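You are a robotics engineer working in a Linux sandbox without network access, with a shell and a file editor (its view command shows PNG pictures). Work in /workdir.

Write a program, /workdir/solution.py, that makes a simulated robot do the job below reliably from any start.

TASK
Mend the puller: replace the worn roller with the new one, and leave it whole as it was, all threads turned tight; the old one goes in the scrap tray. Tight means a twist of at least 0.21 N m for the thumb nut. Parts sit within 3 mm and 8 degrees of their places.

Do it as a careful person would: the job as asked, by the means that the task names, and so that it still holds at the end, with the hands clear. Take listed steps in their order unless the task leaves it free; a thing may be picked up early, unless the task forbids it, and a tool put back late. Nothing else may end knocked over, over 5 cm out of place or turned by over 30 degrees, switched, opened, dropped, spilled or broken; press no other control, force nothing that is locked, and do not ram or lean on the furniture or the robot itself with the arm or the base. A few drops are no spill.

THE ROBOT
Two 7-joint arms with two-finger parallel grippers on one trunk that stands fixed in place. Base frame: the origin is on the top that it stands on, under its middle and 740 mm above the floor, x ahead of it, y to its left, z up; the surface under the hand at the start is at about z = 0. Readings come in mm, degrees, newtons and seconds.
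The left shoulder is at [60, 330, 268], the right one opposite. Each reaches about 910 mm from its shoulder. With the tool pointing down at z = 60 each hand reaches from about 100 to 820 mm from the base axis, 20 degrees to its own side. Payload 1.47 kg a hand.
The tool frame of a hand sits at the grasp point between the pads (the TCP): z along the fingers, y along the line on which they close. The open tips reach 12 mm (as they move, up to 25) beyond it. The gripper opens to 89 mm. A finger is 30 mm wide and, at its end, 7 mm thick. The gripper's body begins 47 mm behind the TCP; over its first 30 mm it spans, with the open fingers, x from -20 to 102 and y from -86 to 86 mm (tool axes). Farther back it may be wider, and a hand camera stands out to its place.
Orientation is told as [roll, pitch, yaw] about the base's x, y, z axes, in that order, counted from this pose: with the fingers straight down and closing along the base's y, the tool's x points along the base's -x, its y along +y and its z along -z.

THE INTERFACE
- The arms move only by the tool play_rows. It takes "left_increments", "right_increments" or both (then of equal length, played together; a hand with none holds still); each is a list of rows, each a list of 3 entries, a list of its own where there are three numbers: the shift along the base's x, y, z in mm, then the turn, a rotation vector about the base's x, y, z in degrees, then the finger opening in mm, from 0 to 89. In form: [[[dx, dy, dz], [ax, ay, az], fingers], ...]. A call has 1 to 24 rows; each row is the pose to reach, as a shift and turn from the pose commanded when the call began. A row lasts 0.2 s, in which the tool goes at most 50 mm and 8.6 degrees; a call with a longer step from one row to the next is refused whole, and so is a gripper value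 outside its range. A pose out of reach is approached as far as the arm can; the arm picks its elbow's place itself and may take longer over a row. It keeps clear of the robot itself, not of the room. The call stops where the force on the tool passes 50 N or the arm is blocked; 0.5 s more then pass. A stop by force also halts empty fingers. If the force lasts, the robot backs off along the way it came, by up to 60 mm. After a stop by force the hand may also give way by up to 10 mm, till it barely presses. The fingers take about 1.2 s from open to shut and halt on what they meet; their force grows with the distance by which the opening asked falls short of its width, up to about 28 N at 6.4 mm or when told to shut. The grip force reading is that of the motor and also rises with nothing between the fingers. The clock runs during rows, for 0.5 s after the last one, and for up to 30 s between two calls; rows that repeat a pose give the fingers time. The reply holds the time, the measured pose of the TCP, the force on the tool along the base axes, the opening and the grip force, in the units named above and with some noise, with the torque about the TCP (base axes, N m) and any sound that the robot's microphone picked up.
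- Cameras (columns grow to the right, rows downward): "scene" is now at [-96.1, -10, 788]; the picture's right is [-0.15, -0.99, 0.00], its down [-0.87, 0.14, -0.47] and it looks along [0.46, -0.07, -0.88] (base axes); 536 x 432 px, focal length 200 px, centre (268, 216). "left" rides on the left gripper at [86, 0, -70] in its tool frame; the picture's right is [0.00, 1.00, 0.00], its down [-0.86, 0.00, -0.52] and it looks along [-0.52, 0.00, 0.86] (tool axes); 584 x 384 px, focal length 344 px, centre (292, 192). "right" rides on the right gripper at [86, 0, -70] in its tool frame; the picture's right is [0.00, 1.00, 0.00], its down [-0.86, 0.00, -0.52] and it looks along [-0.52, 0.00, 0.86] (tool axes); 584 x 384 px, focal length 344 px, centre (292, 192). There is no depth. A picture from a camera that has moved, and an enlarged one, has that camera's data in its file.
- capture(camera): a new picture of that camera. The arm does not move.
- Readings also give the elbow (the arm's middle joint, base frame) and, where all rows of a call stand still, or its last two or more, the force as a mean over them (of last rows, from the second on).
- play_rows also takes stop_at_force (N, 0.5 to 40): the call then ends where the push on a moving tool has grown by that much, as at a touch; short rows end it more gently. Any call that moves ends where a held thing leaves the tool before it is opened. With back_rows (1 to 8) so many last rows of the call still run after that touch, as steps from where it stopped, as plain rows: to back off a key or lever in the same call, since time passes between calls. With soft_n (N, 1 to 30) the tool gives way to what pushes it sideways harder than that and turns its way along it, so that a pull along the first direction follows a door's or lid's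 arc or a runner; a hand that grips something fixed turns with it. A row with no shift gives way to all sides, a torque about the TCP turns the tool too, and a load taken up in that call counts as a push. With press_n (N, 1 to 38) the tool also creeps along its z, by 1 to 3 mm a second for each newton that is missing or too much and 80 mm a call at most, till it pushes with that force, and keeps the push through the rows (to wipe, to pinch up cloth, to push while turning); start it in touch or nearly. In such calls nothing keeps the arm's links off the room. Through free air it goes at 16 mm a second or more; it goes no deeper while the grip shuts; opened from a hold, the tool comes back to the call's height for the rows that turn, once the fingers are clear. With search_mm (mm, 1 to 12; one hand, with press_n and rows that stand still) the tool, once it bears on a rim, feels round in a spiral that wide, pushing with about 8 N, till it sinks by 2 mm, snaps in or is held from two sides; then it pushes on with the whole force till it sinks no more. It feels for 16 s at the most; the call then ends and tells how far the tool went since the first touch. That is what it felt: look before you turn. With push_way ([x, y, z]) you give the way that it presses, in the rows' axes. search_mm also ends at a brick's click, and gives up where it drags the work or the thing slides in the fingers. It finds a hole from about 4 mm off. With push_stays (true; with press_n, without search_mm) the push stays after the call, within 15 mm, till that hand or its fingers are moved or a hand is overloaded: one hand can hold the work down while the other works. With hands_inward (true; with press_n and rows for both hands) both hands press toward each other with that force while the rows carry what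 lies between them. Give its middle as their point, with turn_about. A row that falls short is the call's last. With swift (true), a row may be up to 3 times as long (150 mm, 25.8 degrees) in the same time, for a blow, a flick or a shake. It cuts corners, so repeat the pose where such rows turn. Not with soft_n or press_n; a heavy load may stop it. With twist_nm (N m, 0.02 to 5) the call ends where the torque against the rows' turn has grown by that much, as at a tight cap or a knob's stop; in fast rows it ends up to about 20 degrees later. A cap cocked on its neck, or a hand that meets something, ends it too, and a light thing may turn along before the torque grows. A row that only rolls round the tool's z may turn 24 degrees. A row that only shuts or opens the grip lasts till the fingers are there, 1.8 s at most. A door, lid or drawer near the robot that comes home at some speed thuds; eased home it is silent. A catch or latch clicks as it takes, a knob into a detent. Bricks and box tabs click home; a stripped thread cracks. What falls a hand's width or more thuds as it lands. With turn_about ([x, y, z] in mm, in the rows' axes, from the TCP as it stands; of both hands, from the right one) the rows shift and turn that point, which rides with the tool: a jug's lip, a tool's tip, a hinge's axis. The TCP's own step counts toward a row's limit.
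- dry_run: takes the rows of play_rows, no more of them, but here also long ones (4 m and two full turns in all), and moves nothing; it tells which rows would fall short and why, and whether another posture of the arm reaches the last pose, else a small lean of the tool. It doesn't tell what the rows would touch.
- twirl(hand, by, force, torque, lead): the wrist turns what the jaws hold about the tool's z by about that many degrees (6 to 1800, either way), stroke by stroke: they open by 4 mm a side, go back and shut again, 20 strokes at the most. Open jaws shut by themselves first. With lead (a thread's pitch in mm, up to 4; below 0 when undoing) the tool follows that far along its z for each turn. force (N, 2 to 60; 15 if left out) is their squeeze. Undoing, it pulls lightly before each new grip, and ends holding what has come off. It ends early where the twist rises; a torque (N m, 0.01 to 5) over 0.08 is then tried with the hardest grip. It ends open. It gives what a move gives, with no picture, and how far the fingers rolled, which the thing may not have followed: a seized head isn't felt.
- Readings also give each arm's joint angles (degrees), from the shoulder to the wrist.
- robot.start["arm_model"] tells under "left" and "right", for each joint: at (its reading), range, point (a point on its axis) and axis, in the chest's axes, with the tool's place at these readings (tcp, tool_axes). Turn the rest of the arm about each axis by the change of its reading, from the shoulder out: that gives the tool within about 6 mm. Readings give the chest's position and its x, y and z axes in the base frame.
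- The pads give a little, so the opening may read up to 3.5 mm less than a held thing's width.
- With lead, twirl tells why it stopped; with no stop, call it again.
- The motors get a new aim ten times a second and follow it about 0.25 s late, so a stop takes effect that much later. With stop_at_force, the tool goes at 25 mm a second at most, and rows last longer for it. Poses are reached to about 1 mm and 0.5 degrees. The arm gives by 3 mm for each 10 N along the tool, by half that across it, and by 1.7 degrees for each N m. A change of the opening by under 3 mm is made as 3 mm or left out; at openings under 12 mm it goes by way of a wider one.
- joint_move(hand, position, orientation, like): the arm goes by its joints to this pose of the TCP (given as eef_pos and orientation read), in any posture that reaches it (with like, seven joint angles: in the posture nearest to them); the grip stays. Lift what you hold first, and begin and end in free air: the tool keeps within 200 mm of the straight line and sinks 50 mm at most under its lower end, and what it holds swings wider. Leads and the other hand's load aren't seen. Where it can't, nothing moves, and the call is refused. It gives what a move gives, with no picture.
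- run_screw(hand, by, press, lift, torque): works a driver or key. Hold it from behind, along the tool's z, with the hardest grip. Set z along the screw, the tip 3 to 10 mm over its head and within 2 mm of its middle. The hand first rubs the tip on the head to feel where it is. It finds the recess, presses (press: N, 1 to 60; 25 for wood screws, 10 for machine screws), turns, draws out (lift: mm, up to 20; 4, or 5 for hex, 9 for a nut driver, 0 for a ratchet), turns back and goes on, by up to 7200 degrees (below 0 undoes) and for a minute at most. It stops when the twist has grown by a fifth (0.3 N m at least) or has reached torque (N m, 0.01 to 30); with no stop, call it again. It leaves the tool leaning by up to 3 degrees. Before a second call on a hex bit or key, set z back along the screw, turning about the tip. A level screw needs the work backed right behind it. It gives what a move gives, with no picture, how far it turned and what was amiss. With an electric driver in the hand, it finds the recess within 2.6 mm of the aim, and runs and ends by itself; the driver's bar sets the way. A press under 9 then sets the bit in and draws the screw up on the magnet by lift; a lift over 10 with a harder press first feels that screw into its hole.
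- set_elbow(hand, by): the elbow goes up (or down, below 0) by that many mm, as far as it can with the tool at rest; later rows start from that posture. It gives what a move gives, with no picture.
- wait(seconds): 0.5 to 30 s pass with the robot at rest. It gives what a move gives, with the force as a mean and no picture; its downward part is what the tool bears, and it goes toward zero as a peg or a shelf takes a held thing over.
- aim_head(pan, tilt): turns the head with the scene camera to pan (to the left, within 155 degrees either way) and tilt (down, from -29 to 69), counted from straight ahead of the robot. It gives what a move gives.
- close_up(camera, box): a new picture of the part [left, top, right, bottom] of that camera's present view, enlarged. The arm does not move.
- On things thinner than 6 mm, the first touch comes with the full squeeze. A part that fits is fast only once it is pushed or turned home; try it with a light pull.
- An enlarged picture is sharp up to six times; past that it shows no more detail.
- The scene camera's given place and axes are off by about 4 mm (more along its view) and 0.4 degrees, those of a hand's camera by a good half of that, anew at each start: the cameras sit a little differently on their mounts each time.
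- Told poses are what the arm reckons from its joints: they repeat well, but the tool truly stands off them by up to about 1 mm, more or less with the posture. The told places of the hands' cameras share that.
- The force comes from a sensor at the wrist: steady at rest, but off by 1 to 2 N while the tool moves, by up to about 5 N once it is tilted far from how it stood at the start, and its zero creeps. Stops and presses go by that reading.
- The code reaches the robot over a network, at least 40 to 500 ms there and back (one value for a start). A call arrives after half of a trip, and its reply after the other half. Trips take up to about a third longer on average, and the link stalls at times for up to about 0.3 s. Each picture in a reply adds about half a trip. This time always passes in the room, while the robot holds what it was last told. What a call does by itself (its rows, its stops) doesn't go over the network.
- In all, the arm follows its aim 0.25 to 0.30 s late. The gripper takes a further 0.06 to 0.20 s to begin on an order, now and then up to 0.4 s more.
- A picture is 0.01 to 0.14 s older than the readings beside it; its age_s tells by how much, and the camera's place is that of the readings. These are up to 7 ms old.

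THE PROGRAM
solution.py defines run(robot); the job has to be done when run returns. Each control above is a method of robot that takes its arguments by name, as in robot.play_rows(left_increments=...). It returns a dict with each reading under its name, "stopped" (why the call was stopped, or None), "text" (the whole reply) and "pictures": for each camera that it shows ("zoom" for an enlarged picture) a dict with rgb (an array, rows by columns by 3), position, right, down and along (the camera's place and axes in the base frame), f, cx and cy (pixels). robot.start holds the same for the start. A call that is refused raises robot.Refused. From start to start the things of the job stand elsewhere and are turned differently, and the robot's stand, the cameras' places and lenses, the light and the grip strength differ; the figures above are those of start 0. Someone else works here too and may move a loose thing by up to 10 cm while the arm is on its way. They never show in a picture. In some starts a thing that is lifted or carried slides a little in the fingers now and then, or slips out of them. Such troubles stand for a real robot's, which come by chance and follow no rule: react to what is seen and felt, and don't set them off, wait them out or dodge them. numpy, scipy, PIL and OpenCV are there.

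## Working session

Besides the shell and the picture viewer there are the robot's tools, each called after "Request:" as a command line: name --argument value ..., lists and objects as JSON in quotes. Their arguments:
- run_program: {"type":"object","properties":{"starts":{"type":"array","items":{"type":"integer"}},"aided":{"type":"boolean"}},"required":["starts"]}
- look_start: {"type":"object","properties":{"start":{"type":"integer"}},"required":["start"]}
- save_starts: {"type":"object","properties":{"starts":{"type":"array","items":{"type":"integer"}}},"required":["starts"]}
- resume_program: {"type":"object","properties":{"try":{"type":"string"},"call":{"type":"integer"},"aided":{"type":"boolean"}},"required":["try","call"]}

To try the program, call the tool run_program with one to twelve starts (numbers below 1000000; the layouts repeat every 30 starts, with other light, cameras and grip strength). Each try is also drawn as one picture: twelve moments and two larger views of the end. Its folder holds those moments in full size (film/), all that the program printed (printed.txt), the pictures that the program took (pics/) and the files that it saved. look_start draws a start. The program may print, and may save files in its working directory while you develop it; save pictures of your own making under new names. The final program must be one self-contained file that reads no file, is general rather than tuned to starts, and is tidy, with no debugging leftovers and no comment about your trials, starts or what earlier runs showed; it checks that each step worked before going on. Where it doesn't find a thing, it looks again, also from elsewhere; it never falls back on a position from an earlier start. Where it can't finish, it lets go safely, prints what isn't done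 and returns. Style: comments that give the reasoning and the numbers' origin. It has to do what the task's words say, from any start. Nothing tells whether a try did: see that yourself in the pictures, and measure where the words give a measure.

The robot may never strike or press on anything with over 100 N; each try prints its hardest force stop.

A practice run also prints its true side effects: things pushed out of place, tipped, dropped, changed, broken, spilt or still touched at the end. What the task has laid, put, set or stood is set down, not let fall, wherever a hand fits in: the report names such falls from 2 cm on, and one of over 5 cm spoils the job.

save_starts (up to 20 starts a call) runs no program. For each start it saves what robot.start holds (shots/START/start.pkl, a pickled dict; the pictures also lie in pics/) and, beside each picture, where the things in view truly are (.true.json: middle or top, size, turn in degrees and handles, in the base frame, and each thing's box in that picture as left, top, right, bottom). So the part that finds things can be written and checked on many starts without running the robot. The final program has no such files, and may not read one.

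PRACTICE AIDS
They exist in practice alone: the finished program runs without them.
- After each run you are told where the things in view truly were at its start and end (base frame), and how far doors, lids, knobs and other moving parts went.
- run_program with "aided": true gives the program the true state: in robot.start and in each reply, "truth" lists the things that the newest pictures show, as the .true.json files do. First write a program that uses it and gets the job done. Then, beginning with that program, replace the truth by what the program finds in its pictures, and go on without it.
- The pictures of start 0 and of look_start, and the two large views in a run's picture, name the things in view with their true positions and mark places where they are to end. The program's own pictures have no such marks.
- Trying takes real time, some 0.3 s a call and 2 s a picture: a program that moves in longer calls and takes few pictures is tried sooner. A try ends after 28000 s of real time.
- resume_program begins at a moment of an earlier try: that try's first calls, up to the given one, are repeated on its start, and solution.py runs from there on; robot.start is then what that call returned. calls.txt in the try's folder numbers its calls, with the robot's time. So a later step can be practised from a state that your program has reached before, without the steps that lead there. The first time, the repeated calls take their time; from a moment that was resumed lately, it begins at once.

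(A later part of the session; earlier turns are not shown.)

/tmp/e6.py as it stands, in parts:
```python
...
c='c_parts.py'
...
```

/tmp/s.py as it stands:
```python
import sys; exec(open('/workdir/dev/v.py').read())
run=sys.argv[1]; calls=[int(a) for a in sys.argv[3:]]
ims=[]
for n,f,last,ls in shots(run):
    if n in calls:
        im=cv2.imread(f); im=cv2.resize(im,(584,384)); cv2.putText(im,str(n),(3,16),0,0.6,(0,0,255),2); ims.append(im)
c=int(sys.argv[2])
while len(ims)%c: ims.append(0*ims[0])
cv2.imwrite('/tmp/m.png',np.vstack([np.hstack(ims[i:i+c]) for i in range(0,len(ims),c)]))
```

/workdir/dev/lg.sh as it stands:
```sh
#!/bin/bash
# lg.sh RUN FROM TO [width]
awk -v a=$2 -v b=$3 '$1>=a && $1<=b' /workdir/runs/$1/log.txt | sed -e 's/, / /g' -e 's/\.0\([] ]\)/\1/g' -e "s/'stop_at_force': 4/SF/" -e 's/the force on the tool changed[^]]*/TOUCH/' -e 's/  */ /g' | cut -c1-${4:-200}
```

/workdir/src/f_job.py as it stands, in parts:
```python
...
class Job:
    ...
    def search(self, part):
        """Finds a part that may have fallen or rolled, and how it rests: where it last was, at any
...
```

```bash
cd /workdir && dev/lg.sh 043_start78 339 372 170 | grep -v "land\|fit \|dry\|<< sink\|<< creep" | cut -c1-150; echo; grep "calib" runs/043_start78/log.txt; grep "fit PULLER" runs/043_start78/log.txt | tail -1; dev/lg.sh 043_start78 268 290 170 | grep "230\]" | cut -c1-150
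```

```text
 339 667.7 play r 1 [0 0 3] [-0 -0 -0] 0 -> [232.6 -62.4 137.9] [0 -0.1 -7.2] F [-0.2 -1.4 -0.3] M 0 w 29.5 j137 [-93 149 -102] 
 340 668.5 play r 1 [-1.3 0.8 0.1] [0 0.1 -0.4] 0 -> [230.6 -61.4 138.2] [0 -0.1 -7.8] F [-0.2 -1.5 -0.5] M 0 w 29.5 j137 [-92 150 -101] 
 341 671.5 play r 15 [-0 -0 -14.1] [0 0 0] 0 {SF.0} -> [230.4 -61 128.6] [0 -0.1 -7.7] F [-0.4 -1.3 0.4] M 0.01 w 29.5 j137 [-92 149 -101] ["stopped i
 342 672.3 play r 1 [-0.1 -0.2 0] [0 0 0] 0 -> [230.4 -61 128.6] [0 -0.1 -7.7] F [-0.4 -1.4 0.2] M 0.02 w 29.5 j137 [-92 149 -101] 
 343 673.6 play r 5 [-0 -0 -4.5] [0 0 0] 0 {SF.0} -> [230.4 -61 128.6] [0 -0.1 -7.7] F [0 -1.3 0.4] M 0 w 29.5 j137 [-92 148 -101] ["stopped in row 4 
 344 677.5 play r 10 [0 0 -0.8] [0 0 -230] 0 {'twist_nm': 0.1} -> [230 -60.9 127.4] [0 -0.1 121.9] F [-3.5 -1.7 0.8] M 0.03 w 29.5 j137 [-94 151 128] 
 345 678.7 play r 1 [0 0 0] [0 0 0] 40.4 -> [230.9 -60.7 127.6] [0 -0.1 122.4] F [-0.3 -1.4 0.1] M 0 w 40.3 j137 [-94 151 127] 
 346 681.4 play r 10 [0 0 -0.6] [0 0 230.4] 40.4 -> [230.8 -60.9 127.1] [0 0 -7.4] F [-0.2 -1.5 0.2] M -0.01 w 40.3 j137 [-54 114 -75] 
 347 682.2 play r 1 [1.2 -0.8 0] [0 0.1 -0.3] 40.4 -> [231.7 -62.2 126.9] [-0.2 0 -7.6] F [-0.4 -1.3 0.5] M -0.01 w 40.3 j137 [-54 114 -75] 
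 348 683.6 play r 1 [0 0 0] [0 0 0] 0 -> [231.9 -61.3 127.2] [0 0 -7.6] F [0 1.3 0.5] M -0.01 w 29.5 j137 [-54 114 -75] 
 349 687.1 play r 10 [0 0 -0.8] [0 0 -230] 0 {'twist_nm': 0.1} -> [230.3 -61.4 126.3] [0 0 121.9] F [-5.5 -0.6 2] M -0.04 w 28.8 j137 [-94 150 128] 
 350 688.7 play r 1 [0 0 0] [0 0 0] 40.4 -> [230.3 -61.5 126.2] [0 0 121.9] F [-0.3 -1.3 0.4] M 0 w 40.9 j137 [-94 150 128] 
 351 691.3 play r 10 [0 0 0.1] [0 0 230] 40.4 -> [232.4 -62.1 126.6] [0.2 0.3 -7.4] F [-0.3 -1.1 0] M 0 w 40.9 j137 [-54 113 -76] 
 352 692.7 play r 1 [0 0 0] [0 0 0] 0 -> [232.3 -61.4 126.6] [0.3 0.2 -7.5] F [-0.2 1.2 0.4] M 0 w 29.5 j137 [-54 113 -75] 
 353 696.2 play r 10 [0 0 -0.8] [0 0 -230] 0 {'twist_nm': 0.1} -> [230.1 -61.1 125.8] [-0.1 -0.3 122.2] F [-6.3 1.1 0.9] M 0.03 w 27.5 j137 [-94 150 1
 354 697.8 play r 1 [0 0 0] [0 0 0] 40.4 -> [230.1 -61.1 125.7] [-0.1 -0.3 122] F [-0.4 -1.4 0.3] M 0 w 40 j137 [-94 150 128] 
 355 700.4 play r 10 [0 0 0] [0 0 230] 40.4 -> [232.1 -61.7 125.3] [0 0.4 -7.4] F [-0.9 -1.4 0.2] M 0.01 w 40 j137 [-54 113 -76] 
 356 701.8 play r 1 [0 0 0] [0 0 0] 0 -> [232.6 -61.3 125.6] [0.2 0.4 -7.5] F [-0.4 1.5 0.1] M -0.01 w 28.8 j137 [-54 113 -76] 
 357 705.2 play r 10 [0 0 -0.8] [0 0 -230] 0 {'twist_nm': 0.1} -> [228.2 -58.7 124.6] [-0.1 -0.5 122.2] F [-11.1 7.7 0] M 0.01 w 27.5 j137 [-93 150 12
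 358 706.9 play r 1 [0 0 0] [0 0 0] 40.4 -> [228.2 -58.7 124.6] [-0.1 -0.5 122.4] F [-0.3 -1.2 0.3] M -0.01 w 40 j137 [-93 150 128] 
 359 709.8 play r 10 [0 0 0] [0 0 230] 40.4 -> [232 -62.6 124.6] [0.1 0.1 -7.6] F [-0.4 -1.6 0.2] M 0 w 40 j137 [-54 113 -76] 
 360 711.2 play r 1 [0 0 0] [0 0 0] 0 -> [231.9 -61.4 125.1] [0.4 0.2 -7.6] F [-0.1 1 0] M -0.01 w 28.8 j137 [-54 113 -75] 
 361 715.4 play r 10 [0 0 -0.8] [0 0 -230] 0 {'twist_nm': 0.1} -> [229 -59.3 124.2] [-0.1 -0.4 122.6] F [-9.6 7.3 0] M 0.01 w 27.5 j137 [-93 150 127] 
 362 717 play r 1 [0 0 0] [0 0 0] 40.4 -> [229 -59.4 124.1] [-0.1 -0.4 122.4] F [-0.6 -1.7 -0.1] M 0 w 40 j137 [-93 150 127] 
 363 719.7 play r 10 [0 0 0] [0 0 230] 40.4 -> [231.8 -62.3 123.7] [0.1 0.3 -7.7] F [-0.4 -1.5 0.1] M -0.01 w 40 j137 [-55 113 -76] 
 364 721.1 play r 1 [0 0 0] [0 0 0] 0 -> [231.8 -61.3 124.1] [0.3 0.2 -7.8] F [-0.7 1.4 0] M -0.01 w 28.4 j137 [-54 113 -75] 
 365 724.6 play r 10 [0 0 -0.8] [0 0 -230] 0 {'twist_nm': 0.1} -> [229.4 -59.8 123.1] [-0.1 -0.4 122.4] F [-9 7.3 0.1] M 0.02 w 27.5 j137 [-93 150 127
 366 726.3 play r 1 [0 0 0] [0 0 0] 40.4 -> [229.3 -59.8 123] [-0.1 -0.4 122.2] F [-0.7 -1.7 0.2] M 0 w 40 j137 [-93 150 128] 
 367 728.9 play r 10 [0 0 0] [0 0 230] 40.4 -> [232.6 -62.1 123.3] [0.3 0.2 -7.3] F [-0.3 -1.5 0.1] M 0 w 40 j137 [-55 113 -76] 
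 368 730.3 play r 1 [0 0 0] [0 0 0] 0 -> [231.5 -61 123.5] [0.4 0.2 -7.5] F [-0.1 1.3 0.1] M -0.02 w 28.8 j137 [-55 113 -76] 
 369 734.2 play r 10 [0 0 -0.8] [0 0 -230] 0 {'twist_nm': 0.1} -> [229.2 -60 122.5] [-0.2 -0.3 122.6] F [-8.1 5.3 0.1] M 0 w 27.5 j137 [-92 149 128] 
 370 735.8 play r 1 [0 0 0] [0 0 0] 40.4 -> [229.2 -60 122.5] [-0.2 -0.3 122.6] F [-0.3 -1.4 -0.1] M -0.01 w 40 j137 [-92 149 128] 
 371 738.4 play r 10 [0 0 0] [0 0 230] 40.4 -> [231.9 -62.3 122] [0.2 0.3 -7.5] F [-0.6 -1.4 0.2] M 0 w 40 j137 [-54 112 -75] 
 372 739.9 play r 1 [0 0 0] [0 0 0] 0 -> [232 -61.4 122.3] [0.3 0.2 -7.6] F [-0.4 1.4 -0.2] M -0.01 w 28.4 j137 [-54 112 -75] 

  24   27.0 >> calibrate ( right)
  35   46.9    fit PULLER <231.05 10.23 94.00 y90.4 t0.0> q0.96 [2.22 0.56 0.46 0.06 0.19 0.11]
 268 519.1 play r 10 [0 0 0] [0 0 230] 40.4 -> [231 81.4 126.9] [0 -0.2 2.5] F [0 -1 -0.3] M 0 w 40 j137 [-65 132 -119] 
 270 523.7 play r 10 [0 0 -0.8] [0 0 -230] 0 {'twist_nm': 0.1} -> [229 83.3 125.9] [-0.2 -0.3 132.5] F [-3.7 3.2 -0.2] M 0.02 w 27.5 j137 [-47 114 106
 272 528 play r 10 [0 0 0] [0 0 230] 40.4 -> [230.9 81.2 125.1] [-0.3 -0.1 2.9] F [-0.2 -1 -0.5] M 0 w 40 j137 [-64 132 -120] 
 274 533.3 play r 10 [0 0 -0.8] [0 0 -230] 0 {'twist_nm': 0.1} -> [229.4 82.9 125.6] [-0.1 -0.3 132.2] F [-3.8 1.5 2] M 0.03 w 27.5 j137 [-46 112 106]
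 276 537.6 play r 10 [0 0 0] [0 0 230] 40.4 -> [231.3 82.3 125] [-0.1 -0.1 2.7] F [-0.3 -1.1 0.1] M 0 w 40 j137 [-68 135 -119] 
 278 542.8 play r 10 [0 0 -0.8] [0 0 -230] 0 {'twist_nm': 0.1} -> [228.9 83.9 124] [-0.2 -0.4 132.6] F [-3 3.6 -0.2] M 0.02 w 27.5 j137 [-46 113 105] 
 280 547.1 play r 10 [0 0 0] [0 0 230] 40.4 -> [230.8 81.8 124.5] [0.1 -0.2 2.7] F [-0.4 -1.4 0] M 0 w 40 j137 [-64 131 -120] 
 282 551.9 play r 10 [0 0 -0.8] [0 0 -230] 0 {'twist_nm': 0.1} -> [229.2 83.5 123.5] [-0.2 -0.4 132.4] F [-3.3 3.5 0.2] M 0.04 w 27.5 j137 [-47 114 10
 284 556.2 play r 10 [0 0 0] [0 0 230] 40.4 -> [230.7 81.8 123.6] [-0.2 -0.1 2.6] F [-0.2 -1.5 0] M 0 w 40 j137 [-66 133 -119] 
 286 560.9 play r 10 [0 0 -0.8] [0 0 -230] 0 {'twist_nm': 0.1} -> [229.6 83 122.6] [-0.2 -0.2 132.5] F [-1.9 1.2 0.7] M 0.02 w 27.5 j137 [-47 113 106]
 288 565.6 play r 10 [0 0 0] [0 0 230] 40.4 -> [231 81 122.6] [0 0.2 2.8] F [-0.6 -1.3 0] M 0 w 40 j137 [-67 134 -120] 
 290 570.9 play r 10 [0 0 -0.8] [0 0 -230] 0 {'twist_nm': 0.1} -> [229.5 83.2 121.8] [-0.2 -0.4 132.3] F [-5 2.3 0.1] M 0.03 w 27.5 j137 [-46 112 105]
```

```bash
cd /workdir && cat > dev/sway.py <<'E'
import re,glob,sys,numpy as np
rows=[]
for f in sorted(glob.glob('/workdir/runs/'+sys.argv[1]+'/log.txt')):
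    cur=[];out=[]
    for l in open(f):
        if '>> unscrew' in l or '>> screw_on' in l:
            if cur: out.append(cur)
            cur=[]
        m=re.search(r'play r 10 .*-?230.0\] 0 .*F \[([-\d.]+), ([-\d.]+), ([-\d.]+)\].*j137 \[(-?\d+), (-?\d+)',l)
        if m: cur.append((np.hypot(float(m[1]),float(m[2])),int(m[4]),int(m[5])))
    if cur: out.append(cur)
    print(f.split('/')[-2],' | '.join('%4.1f (%d %d)'%(np.median([c[0] for c in o]),o[-1][1],o[-1][2]) for o in out))
E
python dev/sway.py '043*'; python dev/sway.py '037*'
```

```text
043_start71  3.4 (-64 132) |  0.6 (-53 115) |  1.9 (-47 111) |  1.1 (-61 123)
043_start72  4.6 (-72 125) |  4.0 (-4 43) |  4.0 (24 29) |  4.8 (15 24)
043_start73  2.8 (-72 125) |  3.3 (1 38) |  2.5 (9 45) |  5.4 (-10 50)
043_start74  0.4 (-69 130) |  0.5 (-53 108) |  2.4 (5 58) |  0.7 (-23 71)
043_start75  3.1 (-65 133) |  0.6 (14 47) |  4.0 (-46 110) |  3.5 (-63 124)
043_start76  3.6 (-73 133) |  2.9 (-44 103) |  2.8 (36 35) |  3.6 (28 31)
043_start77  1.1 (-1 79) |  3.4 (30 25) |  0.6 (31 36) |  3.8 (-9 64)
043_start78  3.2 (-48 114) |  9.4 (-48 111) |  4.6 (-56 123) | 10.2 (-77 133)
043_start79  0.6 (-1 78) |  2.9 (37 18) |  0.9 (37 29) |  3.8 (14 41)
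043_start80  3.5 (-74 128) |  2.4 (-37 85) |  4.5 (-60 106) |  4.5 (-43 86)
043_start81  2.6 (-88 144) |  3.0 (-65 118) |  3.8 (-73 122) |  3.5 (9 45)
043_start82  0.7 (-70 131) |  3.9 (-61 113) |  0.5 (3 60) |  3.4 (5 46)
037_start59  1.8 (-47 114) |  5.0 (-55 115) |  1.6 (34 34) |  8.3 (8 51)
037_start60  4.4 (-14 84) |  3.2 (14 30) |  3.3 (22 37) |  2.4 (-16 61)
037_start61  1.9 (-14 84) |  3.9 (30 14) |  2.6 (34 23) |  5.7 (15 30)
037_start62  2.6 (-89 145) |  2.6 (-90 143) |  4.0 (-67 113) |  3.1 (-48 93)
037_start63  0.9 (-73 147) |  2.5 (-53 126) |  3.3 (-53 124) |  4.4 (-25 100) |  2.1 (-15 80)
037_start64  4.3 (-73 141) |  4.4 (-57 122) |  5.9 (-56 119) |  4.8 (20 45)
037_start65  2.9 (-72 132) |  4.1 (-57 110) |  4.7 (-44 100) |  3.6 (-6 57)
037_start66  3.3 (-47 114) |  4.8 (-47 111) |  4.1 (-57 124) |  8.9 (-73 129)
037_start67  2.3 (-66 134) |  0.8 (-52 115) |  2.3 (-1 94) |  1.0 (-29 105)
037_start68  1.1 (-1 79) |  2.7 (30 26) |  2.1 (42 24) |  1.0 (13 43)
037_start69  3.1 (-72 133) |  0.8 (-61 113) |  3.7 (34 28) |  1.0 (6 46)
037_start70  1.0 (7 47) |  2.9 (8 32) |  3.0 (-60 115) |  2.4 (-99 133)
```

```bash
cd /workdir && python dev/ev.py 043_start72 165 476 | fold -w 200; python dev/ev.py 043_start80 150 260 | fold -w 200;  python dev/ev.py 043_start81 | fold -w 200; dev/lg.sh 043_start72 200 235 170 | grep -v "land\|fit \|dry\|<< sink\|<< creep" | cut -c1-170 | tail -32
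```

```text
169 put_down | 174 !! sink Dropped (bridge) | 180 search | 188 examine | 201 examine  (BRIDGE <216.85 -19.25 10.00 y81.5 t0.0>) | 201 lift_off | 225 G (right 240 0 0) | 229 G (right 240 0 0) | 237 pic
k | 245 lower | 247 lower | 256 G (right 0 0 0) | 259 G (right 0 0 0) | 268 pick | 272 lower | 280 G (right 0 0 0) | 283 G (right 0 0 0) | 292 pick | 299 lower | 364 tighten | 373 G (right 0 0 0) | 37
6 G (right 0 0 0) | 384 pick | 392 lower | 463 tighten
151 put_down | 159 lift_off | 165 !! draw_off Dropped (worn roller) | 169 lift_off | 193 G (right 240 0 0) | 197 G (right 240 0 0) | 205 pick | 210 lower | 212 lower | 221 G (right 0 0 0) | 224 G (rig
ht 0 0 0) | 229 no-look_close | 229 no-take | 230 search | 230 examine | 243 examine  (BRIDGE <167.50 -57.31 10.00 y-98.1 t0.0>) | 245 G (right 0 -15 0) | 253 pick | 253 put_down
35 lift_off | 83 put_down | 91 lift_off | 137 put_down | 147 lift_off | 153 put_down | 161 lift_off | 183 G (right 180 0 0) | 187 G (right 180 0 0) | 194 pick | 200 lower | 202 lower | 211 G (right 0 
0 0) | 214 G (right 0 0 0) | 223 pick | 227 lower | 235 G (right 0 0 0) | 238 G (right 0 0 0) | 247 pick | 252 lower | 317 tighten | 326 G (right 0 0 0) | 329 G (right 0 0 0) | 337 pick | 342 lower | 
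411 tighten
 220 459.4 play r 1 [0 0 0] [0 0 0] 56 -> [359.3 -301.9 82.5] [0 -0.2 -93.6] F [-0.3 -0.4 0.8] M 0 w 55.8 j137 [-18 26 -91] 
 221 460.8 play r 3 [0 0 97.5] [0 0 0] 56 -> [358.4 -302.1 179.4] [0.2 -0.1 -93.5] F [0 -0.3 0.5] M -0.01 w 55.8 j137 [-16 20 -92] 
 221 460.8 << set_down ( right <358.91 -302.34 57.00 y-94 t0.1>) = True
 221 460.8 >> see_tray ( right)
 222 461.9 play r 1 [3.8 -6.3 0] [0.2 -0 -0.5] 56 -> [363 -308.5 179.7] [0 0 -94.1] F [-0.1 -0.3 0.9] M 0 w 55.8 j137 [-17 20 -92] 
 223 461.9 capture {'camera': 'right'} 
 223 461.9 << recognise (view (TRAY) <362.72 -308.25 40.00 y85.9 t0.0> 130 fn) = (TRAY <364.94 -307.78 40.00 y85.9 t0.0>)
 223 461.9 << look ( right scrap tray) = True
 223 461.9 << in_tray ( worn roller) = True
 223 461.9 >> fit_roller ( new roller)
 223 461.9 >> offer ( new roller)
 223 461.9 >> fetch ( new roller)
 223 461.9 >> pick ( new roller)
 223 461.9 >> approach ( new roller ())
 225 467.1 play r 11 [73.5 269.3 0.1] [-0 0 -28.9] 56 -> [435.9 -40.4 180.3] [-0.1 0 -123] F [0 -0.3 0.5] M 0 w 55.8 j137 [-13 52 -15] 
 225 467.1 << approach ( new roller ()) = (right 240 0 0)
 226 467.1 capture {'camera': 'right'} 
 226 467.1 << recognise (view (ROLLER LYING) <436.31 -39.04 60.00 y-3 t0.0> 130 fn) = (ROLLER <436.84 -41.26 60.00 y-2.5 t0.0>)
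 227 467.1 close_up {'camera': 'right' 'box': [199 80 387 204]} 
 227 467.1 << look ( right new roller) = True
 227 467.1 >> approach ( new roller ())
 229 471.7 play r 1 [0.7 -1.8 -0.1] [-0 -0 0] 56 -> [437 -41.1 180.2] [-0.1 0 -123] F [-0.3 -0.3 0.5] M 0 w 55.8 j137 [-13 52 -15] 
 229 471.7 << approach ( new roller ()) = (right 240 0 0)
 229 471.7 >> take ( new roller right 240 0 0)
 230 472.8 play r 1 [0 0 0] [0 0 0] 55.759 -> [437.1 -41.1 180.2] [-0.1 0 -123] F [-0.4 -0.3 0.4] M 0 w 55.8 j137 [-13 52 -15] 
 231 477.2 play r 18 [-0 -0 -37.1] [0 0 0] 55.759 {SF.0} -> [436.6 -41.2 142.7] [-0.1 -0.1 -123] F [-0.2 0.1 0.6] M 0 w 55.8 j137 [-14 53 -11] 
 232 481.7 play r 18 [-0 -0 -40] [0 0 0] 55.759 {SF.0} -> [436.4 -41.4 102.4] [-0.1 -0.1 -123] F [-0.4 0 1.1] M -0.01 w 55.8 j137 [-10 49 -6] 
 233 481.7 capture {'camera': 'right'} 
 233 481.7 << recognise (view (ROLLER) <436.84 -41.21 60.00 y-3 t0.0> 10 fn) = (ROLLER <437.11 -41.27 60.00 y-2.2 t0.0>)
 233 481.7 << look_close ( right new roller) = True
 234 483.4 play r 1 [0.2 -0.1 0] [-0 -0 0.8] 55.759 -> [436.5 -41.1 102.7] [0 -0.1 -122.5] F [-0.4 -0.1 0.9] M 0 w 55.8 j137 [-10 49 -7] 
 235 486.3 play r 10 [-0 -0 -9.9] [0 0 0] 55.759 {SF.0} -> [436.9 -41.3 92.9] [-0.1 -0.1 -122.5] F [0.1 -0.3 0.4] M -0.01 w 55.8 j137 [-9 48 -6] 
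```

```bash
cd /workdir && dev/lg.sh 043_start72 201 219 200 | grep -v "land\|fit \|dry" | cut -c1-175; echo; dev/lg.sh 043_start80 221 275 200 | grep -v "land\|dry\|<< sink\|<< creep\|play r 18" | cut -c1-165 | grep -v "fit BRIDGE.*q0.[0-4]" | head -70; python /tmp/s.py 043_start80 2 222 229 2>&1 | tail -1
```

```text
 201 410.9 close_up {'camera': 'right' 'box': [144 59 456 264]} 
 201 410.9 << views_round ( <224.17 -4.67 10.00 y0 t0.0>) = (view view view)
 201 410.9 << recognise (view (BRIDGE) <224.17 -4.67 10.00 y0 t0.0> 90 fn) = (BRIDGE <216.83 -18.38 10.00 y81.5 t0.0>)
 201 410.9 << recognise (view (BRIDGE) <224.17 -4.67 10.00 y0 t0.0> 90 fn) = (BRIDGE <216.87 -20.12 10.00 y81 t0.0>)
 201 410.9 << recognise (view (BRIDGE) <224.17 -4.67 10.00 y0 t0.0> 90 fn) = (BRIDGE <216.63 -18.68 10.00 y80.8 t0.0>)
 201 410.9 << examine ( bridge <224.17 -4.67 10.00 y0 t0.0> ()) = (BRIDGE <216.85 -19.25 10.00 y81.5 t0.0>)
 201 410.9 >> take_off ( bridge)
 201 410.9 >> scrap ( worn roller)
 201 410.9 >> fetch ( worn roller)
 201 410.9 >> lift_off ( worn roller)
 201 410.9 >> reach_down ( worn roller -90.21)
 202 417.2 play r 13 [192.8 -6.5 -60] [0 0 -93.5] 64 -> [331.3 -15 180.1] [0 0.3 -90.3] F [-0.4 0 0.5] M 0 w 63.6 j137 [-11 58 -52] 
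 203 418.5 play r 1 [0 0 0] [0 0 0] 56 -> [331.4 -15 180.1] [0 0.3 -90.3] F [-0.1 0.1 0.8] M 0.01 w 55.8 j137 [-11 58 -52] 
 204 419.8 play r 2 [0.2 -0.3 -60] [-0.1 0 0] 56 -> [331.3 -15.2 120.3] [0 0.1 -90.3] F [0 -0.1 0.7] M 0 w 55.8 j137 [-17 66 -43] 
 205 423.3 play r 6 [-0 -0 -45.1] [0 0 0] 56 {SF.0} -> [331.6 -15.8 75.2] [0 0.1 -90.4] F [-0.3 -0.3 1.1] M 0 w 55.8 j137 [-12 61 -30] 
 205 423.3 << sink (right <332.11 -16.05 75.00 y-90.2 t0.0> 5) = 0.20
 205 423.3 << reach_down ( worn roller -90.21) = grip(ROLLER <0.00 0.00 7.00 y0 t0.0> 44.00)
 206 425.5 play r 1 [0 0 0] [0 0 0] 0 -> [331.6 -15.8 75.4] [0 0.1 -90.4] F [-0.1 -0.2 0.9] M 0.01 w 43.2 j137 [-12 61 -30] 
 206 425.5 >> draw_off ( right)
 207 428 play r 3 [0 0 100] [0 0 0] 0 {SF.0} -> [332.1 -15.8 107.1] [0 0.2 -90.4] F [0 -0.3 -0.7] M 0 w 43.2 j137 [-17 66 -39] ["stopped in row 2 (right hand): TOUCH]
 208 429.1 play r 1 [0 -0 0] [0 0 0] 0 -> [332.1 -15.8 107.1] [0 0.2 -90.4] F [0 -0.2 -0.5] M 0 w 43.2 j137 [-17 66 -39] 
 209 432.7 play r 2 [0 0 67.9] [0 0 0] 0 {SF.0} -> [331.1 -15.2 175.1] [0.1 -0.2 -90.2] F [-0.2 -0.5 -0.6] M 0 w 43.2 j137 [-12 59 -51] 
 209 432.7 << draw_off ( right) = True
 209 432.7 << lift_off ( worn roller) = right
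 209 432.7 << fetch ( worn roller) = right
 209 432.7 >> see_tray ( right)
 210 433.9 play r 2 [0 -0 25] [-0 0 -0] 0 -> [332.2 -16 200.1] [0.1 -0.1 -90.2] F [0.1 -0.4 -0.8] M 0 w 43.2 j137 [-12 58 -53] 
 211 439.4 play r 19 [26.7 -286.7 -0] [-0.1 0 -3.6] 0 -> [359 -302.1 200.2] [0.2 0 -94] F [-0.2 -0.3 -0.6] M 0 w 43.2 j137 [-17 20 -92] 
 212 440.7 play r 2 [-0.1 -0.2 -20.1] [0 0.1 0] 0 -> [359.2 -301.7 180.6] [0.3 -0.1 -94] F [-0.5 -0.6 -0.4] M 0 w 43.2 j137 [-18 22 -93] 
 213 440.7 capture {'camera': 'right'} 
 213 440.7 << recognise (view (TRAY) <358.78 -302.62 40.00 y86 t0.0> 130 fn) = (TRAY <362.72 -308.25 40.00 y85.9 t0.0>)
 213 440.7 << look ( right scrap tray) = True
 213 440.7 >> set_down ( right <358.91 -302.34 57.00 y-94 t0.1>)
 214 446.1 play r 18 [-0 -0 -31.2] [0 0 0] 0 {SF.0} -> [359.2 -301.9 148.4] [0.2 -0.1 -94] F [-0.1 -0.3 -0.3] M -0.01 w 43.2 j137 [-18 23 -92] 
 214 446.1 << sink (right <358.91 -302.34 149.00 y-94 t0.1> 40) = -0.60
 215 450.5 play r 18 [-0 -0 -40] [0 0 0] 0 {SF.0} -> [359.2 -302.3 108.2] [0.2 -0.1 -94.1] F [-0.3 -0.4 -0.4] M 0 w 43.2 j137 [-18 25 -91] 
 215 450.5 << sink (right <358.91 -302.34 109.00 y-94 t0.1> 40) = -0.80
 216 454.2 play r 18 [-0 -0 -40] [0 0 0] 0 {SF.0} -> [359.1 -301.9 82.6] [0.1 -0.2 -93.6] F [-0.7 -0.3 0.9] M -0.01 w 43.2 j137 [-18 26 -91] ["stopped in row 14 (right hand): 
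 217 455.2 play r 1 [-0.1 -0 0] [0 0 0] 0 -> [359.1 -301.9 82.6] [0.1 -0.2 -93.6] F [-0.7 -0.5 0.9] M 0 w 43.2 j137 [-18 26 -91] 
 218 456.7 play r 14 [-0 -0 -13.6] [0 0 0] 0 {SF.0} -> [359.1 -301.9 82.6] [0.1 -0.2 -93.6] F [-0.2 -0.2 0.9] M 0 w 43.2 j137 [-18 26 -91] ["stopped in row 3 (right hand): TOU
 218 456.7 << sink (right <358.91 -302.34 69.00 y-94 t0.1> 40) = 13.60
 218 456.7 << creep (right <358.91 -302.34 69.00 y-94 t0.1> [0. 0. 1.]) = 13.60
 219 457.9 play r 18 [-0 -0 -30.6] [0 0 0] 0 {SF.0} -> [358.9 -301.9 82.5] [0 -0.2 -93.6] F [-1.1 -0.3 1.4] M -0.01 w 43.2 j137 [-18 26 -91] ["stopped in row 1 (right hand): T
 219 457.9 << sink (right <358.91 -302.34 57.00 y-94 t0.1> 12 5) = 25.50

 221 450.8 play r 5 [-110.3 -82.2 0.2] [-0 0 -8.1] 55.759 -> [219.3 1.4 180.2] [-0.1 0.2 -98.2] F [-0.4 0.2 0.1] M 0.01 w 55.6 j137 [-6 63 -48] 
 221 450.8 << approach ( bridge ()) = (right 0 0 0)
 222 450.8 capture {'camera': 'right'} 
 222 450.8 fit BRIDGE <219.38 0.50 10.00 y-97.9 t0.0> q0.99 
 222 450.8 << recognise (view (BRIDGE) <219.75 0.54 10.00 y-98 t0.0> 130 fn) = (BRIDGE <219.38 0.50 10.00 y-97.9 t0.0>)
 222 450.8 << look ( right bridge) = True
 222 450.8 >> approach ( bridge ())
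 224 452.8 play r 1 [-0.2 -0.3 -0.1] [-0.1 -0 0.2] 55.759 -> [219 0.9 180.1] [-0.2 0.1 -98.1] F [-0.2 0.2 -0.1] M 0 w 55.6 j137 [-6 63 -48] 
 224 452.8 << approach ( bridge ()) = (right 0 0 0)
 224 452.8 >> take ( bridge right 0 0 0)
 225 454.2 play r 1 [0 0 0] [0 0 0] 42 -> [219.2 1.1 180.1] [-0.3 0.1 -97.6] F [-0.4 -0.1 0] M 0 w 41.6 j137 [-6 63 -49] 
 229 467.2 capture {'camera': 'right'} 
 229 467.2 << look_close ( right bridge) = False
 229 467.2 << take ( bridge right 0 0 0) = False
 230 469.3 play r 3 [0.1 -0.1 103] [0 0 -0] 42 -> [218.8 0.5 179.7] [0.1 -0.1 -98] F [-0.3 0.2 0.4] M 0 w 41.6 j137 [-5 63 -48] 
 230 469.3 >> search ( bridge)
 230 469.3 >> bulks ( bridge)
 230 469.3 << bulks ( bridge) = ()
 230 469.3 >> examine ( bridge <219.38 0.50 10.00 y-97.9 t0.0> ())
 230 469.3 >> views_round ( <219.38 0.50 10.00 y-97.9 t0.0>)
 232 470.7 play r 2 [0 0 60.1] [-0 0 0] 42 -> [219.1 1.1 240.1] [0 -0.1 -98.1] F [-0.1 0.2 -0.2] M 0 w 41.6 j137 [-4 56 -47] 
 233 475.3 play r 19 [48 -70.5 -0] [0 -0 -137.8] 42 -> [267.5 -70 240] [-0.3 -0.2 124.1] F [-0.3 0 0.1] M 0 w 41.6 j137 [-30 56 60] 
 234 475.3 capture {'camera': 'right'} 
 235 475.3 close_up {'camera': 'right' 'box': [76 4 510 289]} 
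 237 480.3 play r 17 [-11 146.9 0] [-0.1 -0.1 120] 42 -> [255.9 77.9 240.2] [0 -0.3 -115.4] F [-0.2 0.2 0.2] M 0 w 41.6 j137 [-28 78 -28] 
 238 480.3 capture {'camera': 'right'} 
 239 480.3 close_up {'camera': 'right' 'box': [85 27 467 278]} 
 241 485.1 play r 16 [-121.6 -83.1 -0.1] [0.1 0.1 119.9] 42 -> [134.6 -5.6 240.5] [-0.1 -0.1 4.5] F [-0.5 0 0.2] M -0.01 w 41.6 j137 [26 42 -131] 
 242 485.1 capture {'camera': 'right'} 
 243 485.1 close_up {'camera': 'right' 'box': [128 39 489 276]} 
 243 485.1 << views_round ( <219.38 0.50 10.00 y-97.9 t0.0>) = (view view view)
 243 485.1 fit BRIDGE <167.88 -57.35 10.00 y-98.1 t0.0> q0.97 
 243 485.1 << recognise (view (BRIDGE) <219.38 0.50 10.00 y-97.9 t0.0> 90 fn) = (BRIDGE <167.88 -57.35 10.00 y-98.1 t0.0>)
 243 485.1 fit BRIDGE <167.13 -57.27 10.00 y-98.1 t0.0> q1.00 
 243 485.1 << recognise (view (BRIDGE) <219.38 0.50 10.00 y-97.9 t0.0> 90 fn) = (BRIDGE <167.13 -57.27 10.00 y-98.1 t0.0>)
 243 485.1 fit BRIDGE <167.05 -57.21 10.00 y-98.1 t0.0> q1.00 
 243 485.1 << recognise (view (BRIDGE) <219.38 0.50 10.00 y-97.9 t0.0> 90 fn) = (BRIDGE <167.05 -57.21 10.00 y-98.1 t0.0>)
 243 485.1 << examine ( bridge <219.38 0.50 10.00 y-97.9 t0.0> ()) = (BRIDGE <167.50 -57.31 10.00 y-98.1 t0.0>)
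 243 485.1 >> approach ( bridge ((right 0 0 0)))
 245 490.6 play r 14 [39.2 -7.8 -60.2] [-12.5 -11.7 -101.8] 42 -> [174.1 -13.2 180.2] [0.2 -15 -98.3] F [0 0 0.1] M 0.02 w 41.6 j137 [-12 72 -44] 
 245 490.6 << approach ( bridge ((right 0 0 0))) = (right 0 -15 0)
 245 490.6 >> take ( bridge right 0 -15 0)
 247 499.5 play r 19 [-1.5 -10.2 -38.6] [0 0 0] 42 {SF.0} -> [171.2 -30.1 117] [0.1 -14.9 -98.2] F [-0.1 0.3 0.4] M 0.02 w 41.6 j137 [-13 79 -46] 
 248 504.1 play r 19 [-1.5 -10.2 -38.6] [0 0 0] 42 {SF.0} -> [170.3 -40.8 78.3] [0.2 -14.9 -98.2] F [-0.2 0.5 0] M 0.02 w 41.6 j137 [-15 85 -47] 
 249 504.1 capture {'camera': 'right'} 
 249 504.1 fit BRIDGE <167.32 -57.63 10.00 y-98.1 t0.0> q0.99 
 249 504.1 << recognise (view (BRIDGE) <167.50 -57.31 10.00 y-98.1 t0.0> 10 fn) = (BRIDGE <167.32 -57.63 10.00 y-98.1 t0.0>)
 249 504.1 << look_close ( right bridge) = True
 250 505.6 play r 1 [-0.3 -0.4 0] [0 0.1 0] 42 -> [169.2 -40.6 78.6] [0.2 -14.9 -98.2] F [0.1 0.4 0] M 0.01 w 41.6 j137 [-15 85 -47] 
 251 508.5 play r 11 [-0.4 -2.6 -9.7] [0 0 0] 42 {SF.0} -> [169.6 -42.9 68.8] [0.2 -14.9 -98.2] F [-0.3 0.1 0.3] M 0.03 w 41.6 j137 [-16 87 -48] 
 253 514.4 play r 1 [0 0 0] [0 0 0] 0 -> [168 -53.2 29.7] [0.2 -14.9 -98.2] F [-0.2 0.3 0] M 0.03 w 30 j137 [-20 95 -50] 
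 253 514.4 << take ( bridge right 0 -15 0) = True
 253 514.4 << pick ( bridge) = right
 253 514.4 >> put_down ( right)
 255 517.2 play r 7 [0 -0 122] [-0 0 -0] 0 -> [167.8 -53.6 152.2] [0.1 -14.9 -98.2] F [0.1 0.1 -1.3] M 0.01 w 30 j137 [-6 69 -47] 
 256 519.3 play r 7 [52.6 117.6 -0.1] [-0 0.1 3.8] 0 -> [220.5 64.6 151.5] [0.2 -15 -94.3] F [-0.1 0.2 -1.2] M 0.02 w 30 j137 [-37 94 -46] 
 256 519.3 >> set_down ( right <220.30 64.02 30.03 y-94.3 t15.0>)
 260 536.1 play r 17 [-0 -0 -17] [0 0 0] 0 {SF.0} -> [220.7 64.2 29.5] [0.2 -14.9 -94.4] F [-0.2 0.3 0.5] M 0 w 30 j137 [-47 112 -48] ["stopped in row 15 (right hand
 261 537.5 play r 1 [0 0 0] [0 0 0] 42 -> [220.6 64.2 29.5] [0.2 -14.9 -94.3] F [-0.1 0.1 0] M 0.02 w 42.4 j137 [-47 112 -48] 
 262 539.2 play r 5 [0 0 150.5] [0 0 0] 42 -> [220.4 63.9 181] [0.2 -14.8 -94.3] F [-0.1 0.1 0.1] M 0.01 w 42.4 j137 [-35 92 -42] 
 262 539.2 << set_down ( right <220.30 64.02 30.03 y-94.3 t15.0>) = True
 262 539.2 >> pick ( bridge)
 262 539.2 >> approach ( bridge ())
 264 540.6 play r 2 [-0.2 -4 0] [14.9 -0.9 0] 42 -> [220 60.1 179.8] [-0.1 -0.1 -94.1] F [-0.6 0.5 -0.2] M 0 w 42.4 j137 [-18 77 -48] 
 264 540.6 << approach ( bridge ()) = (right 0 0 0)
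 265 540.6 capture {'camera': 'right'} 
 265 540.6 fit BRIDGE <220.01 60.11 10.00 y-94.2 t0.0> q0.99 
 265 540.6 << recognise (view (BRIDGE) <220.46 60.21 10.00 y-94.3 t0.0> 130 fn) = (BRIDGE <220.01 60.11 10.00 y-94.2 t0.0>)
 265 540.6 << look ( right bridge) = True
 265 540.6 >> approach ( bridge ())
```

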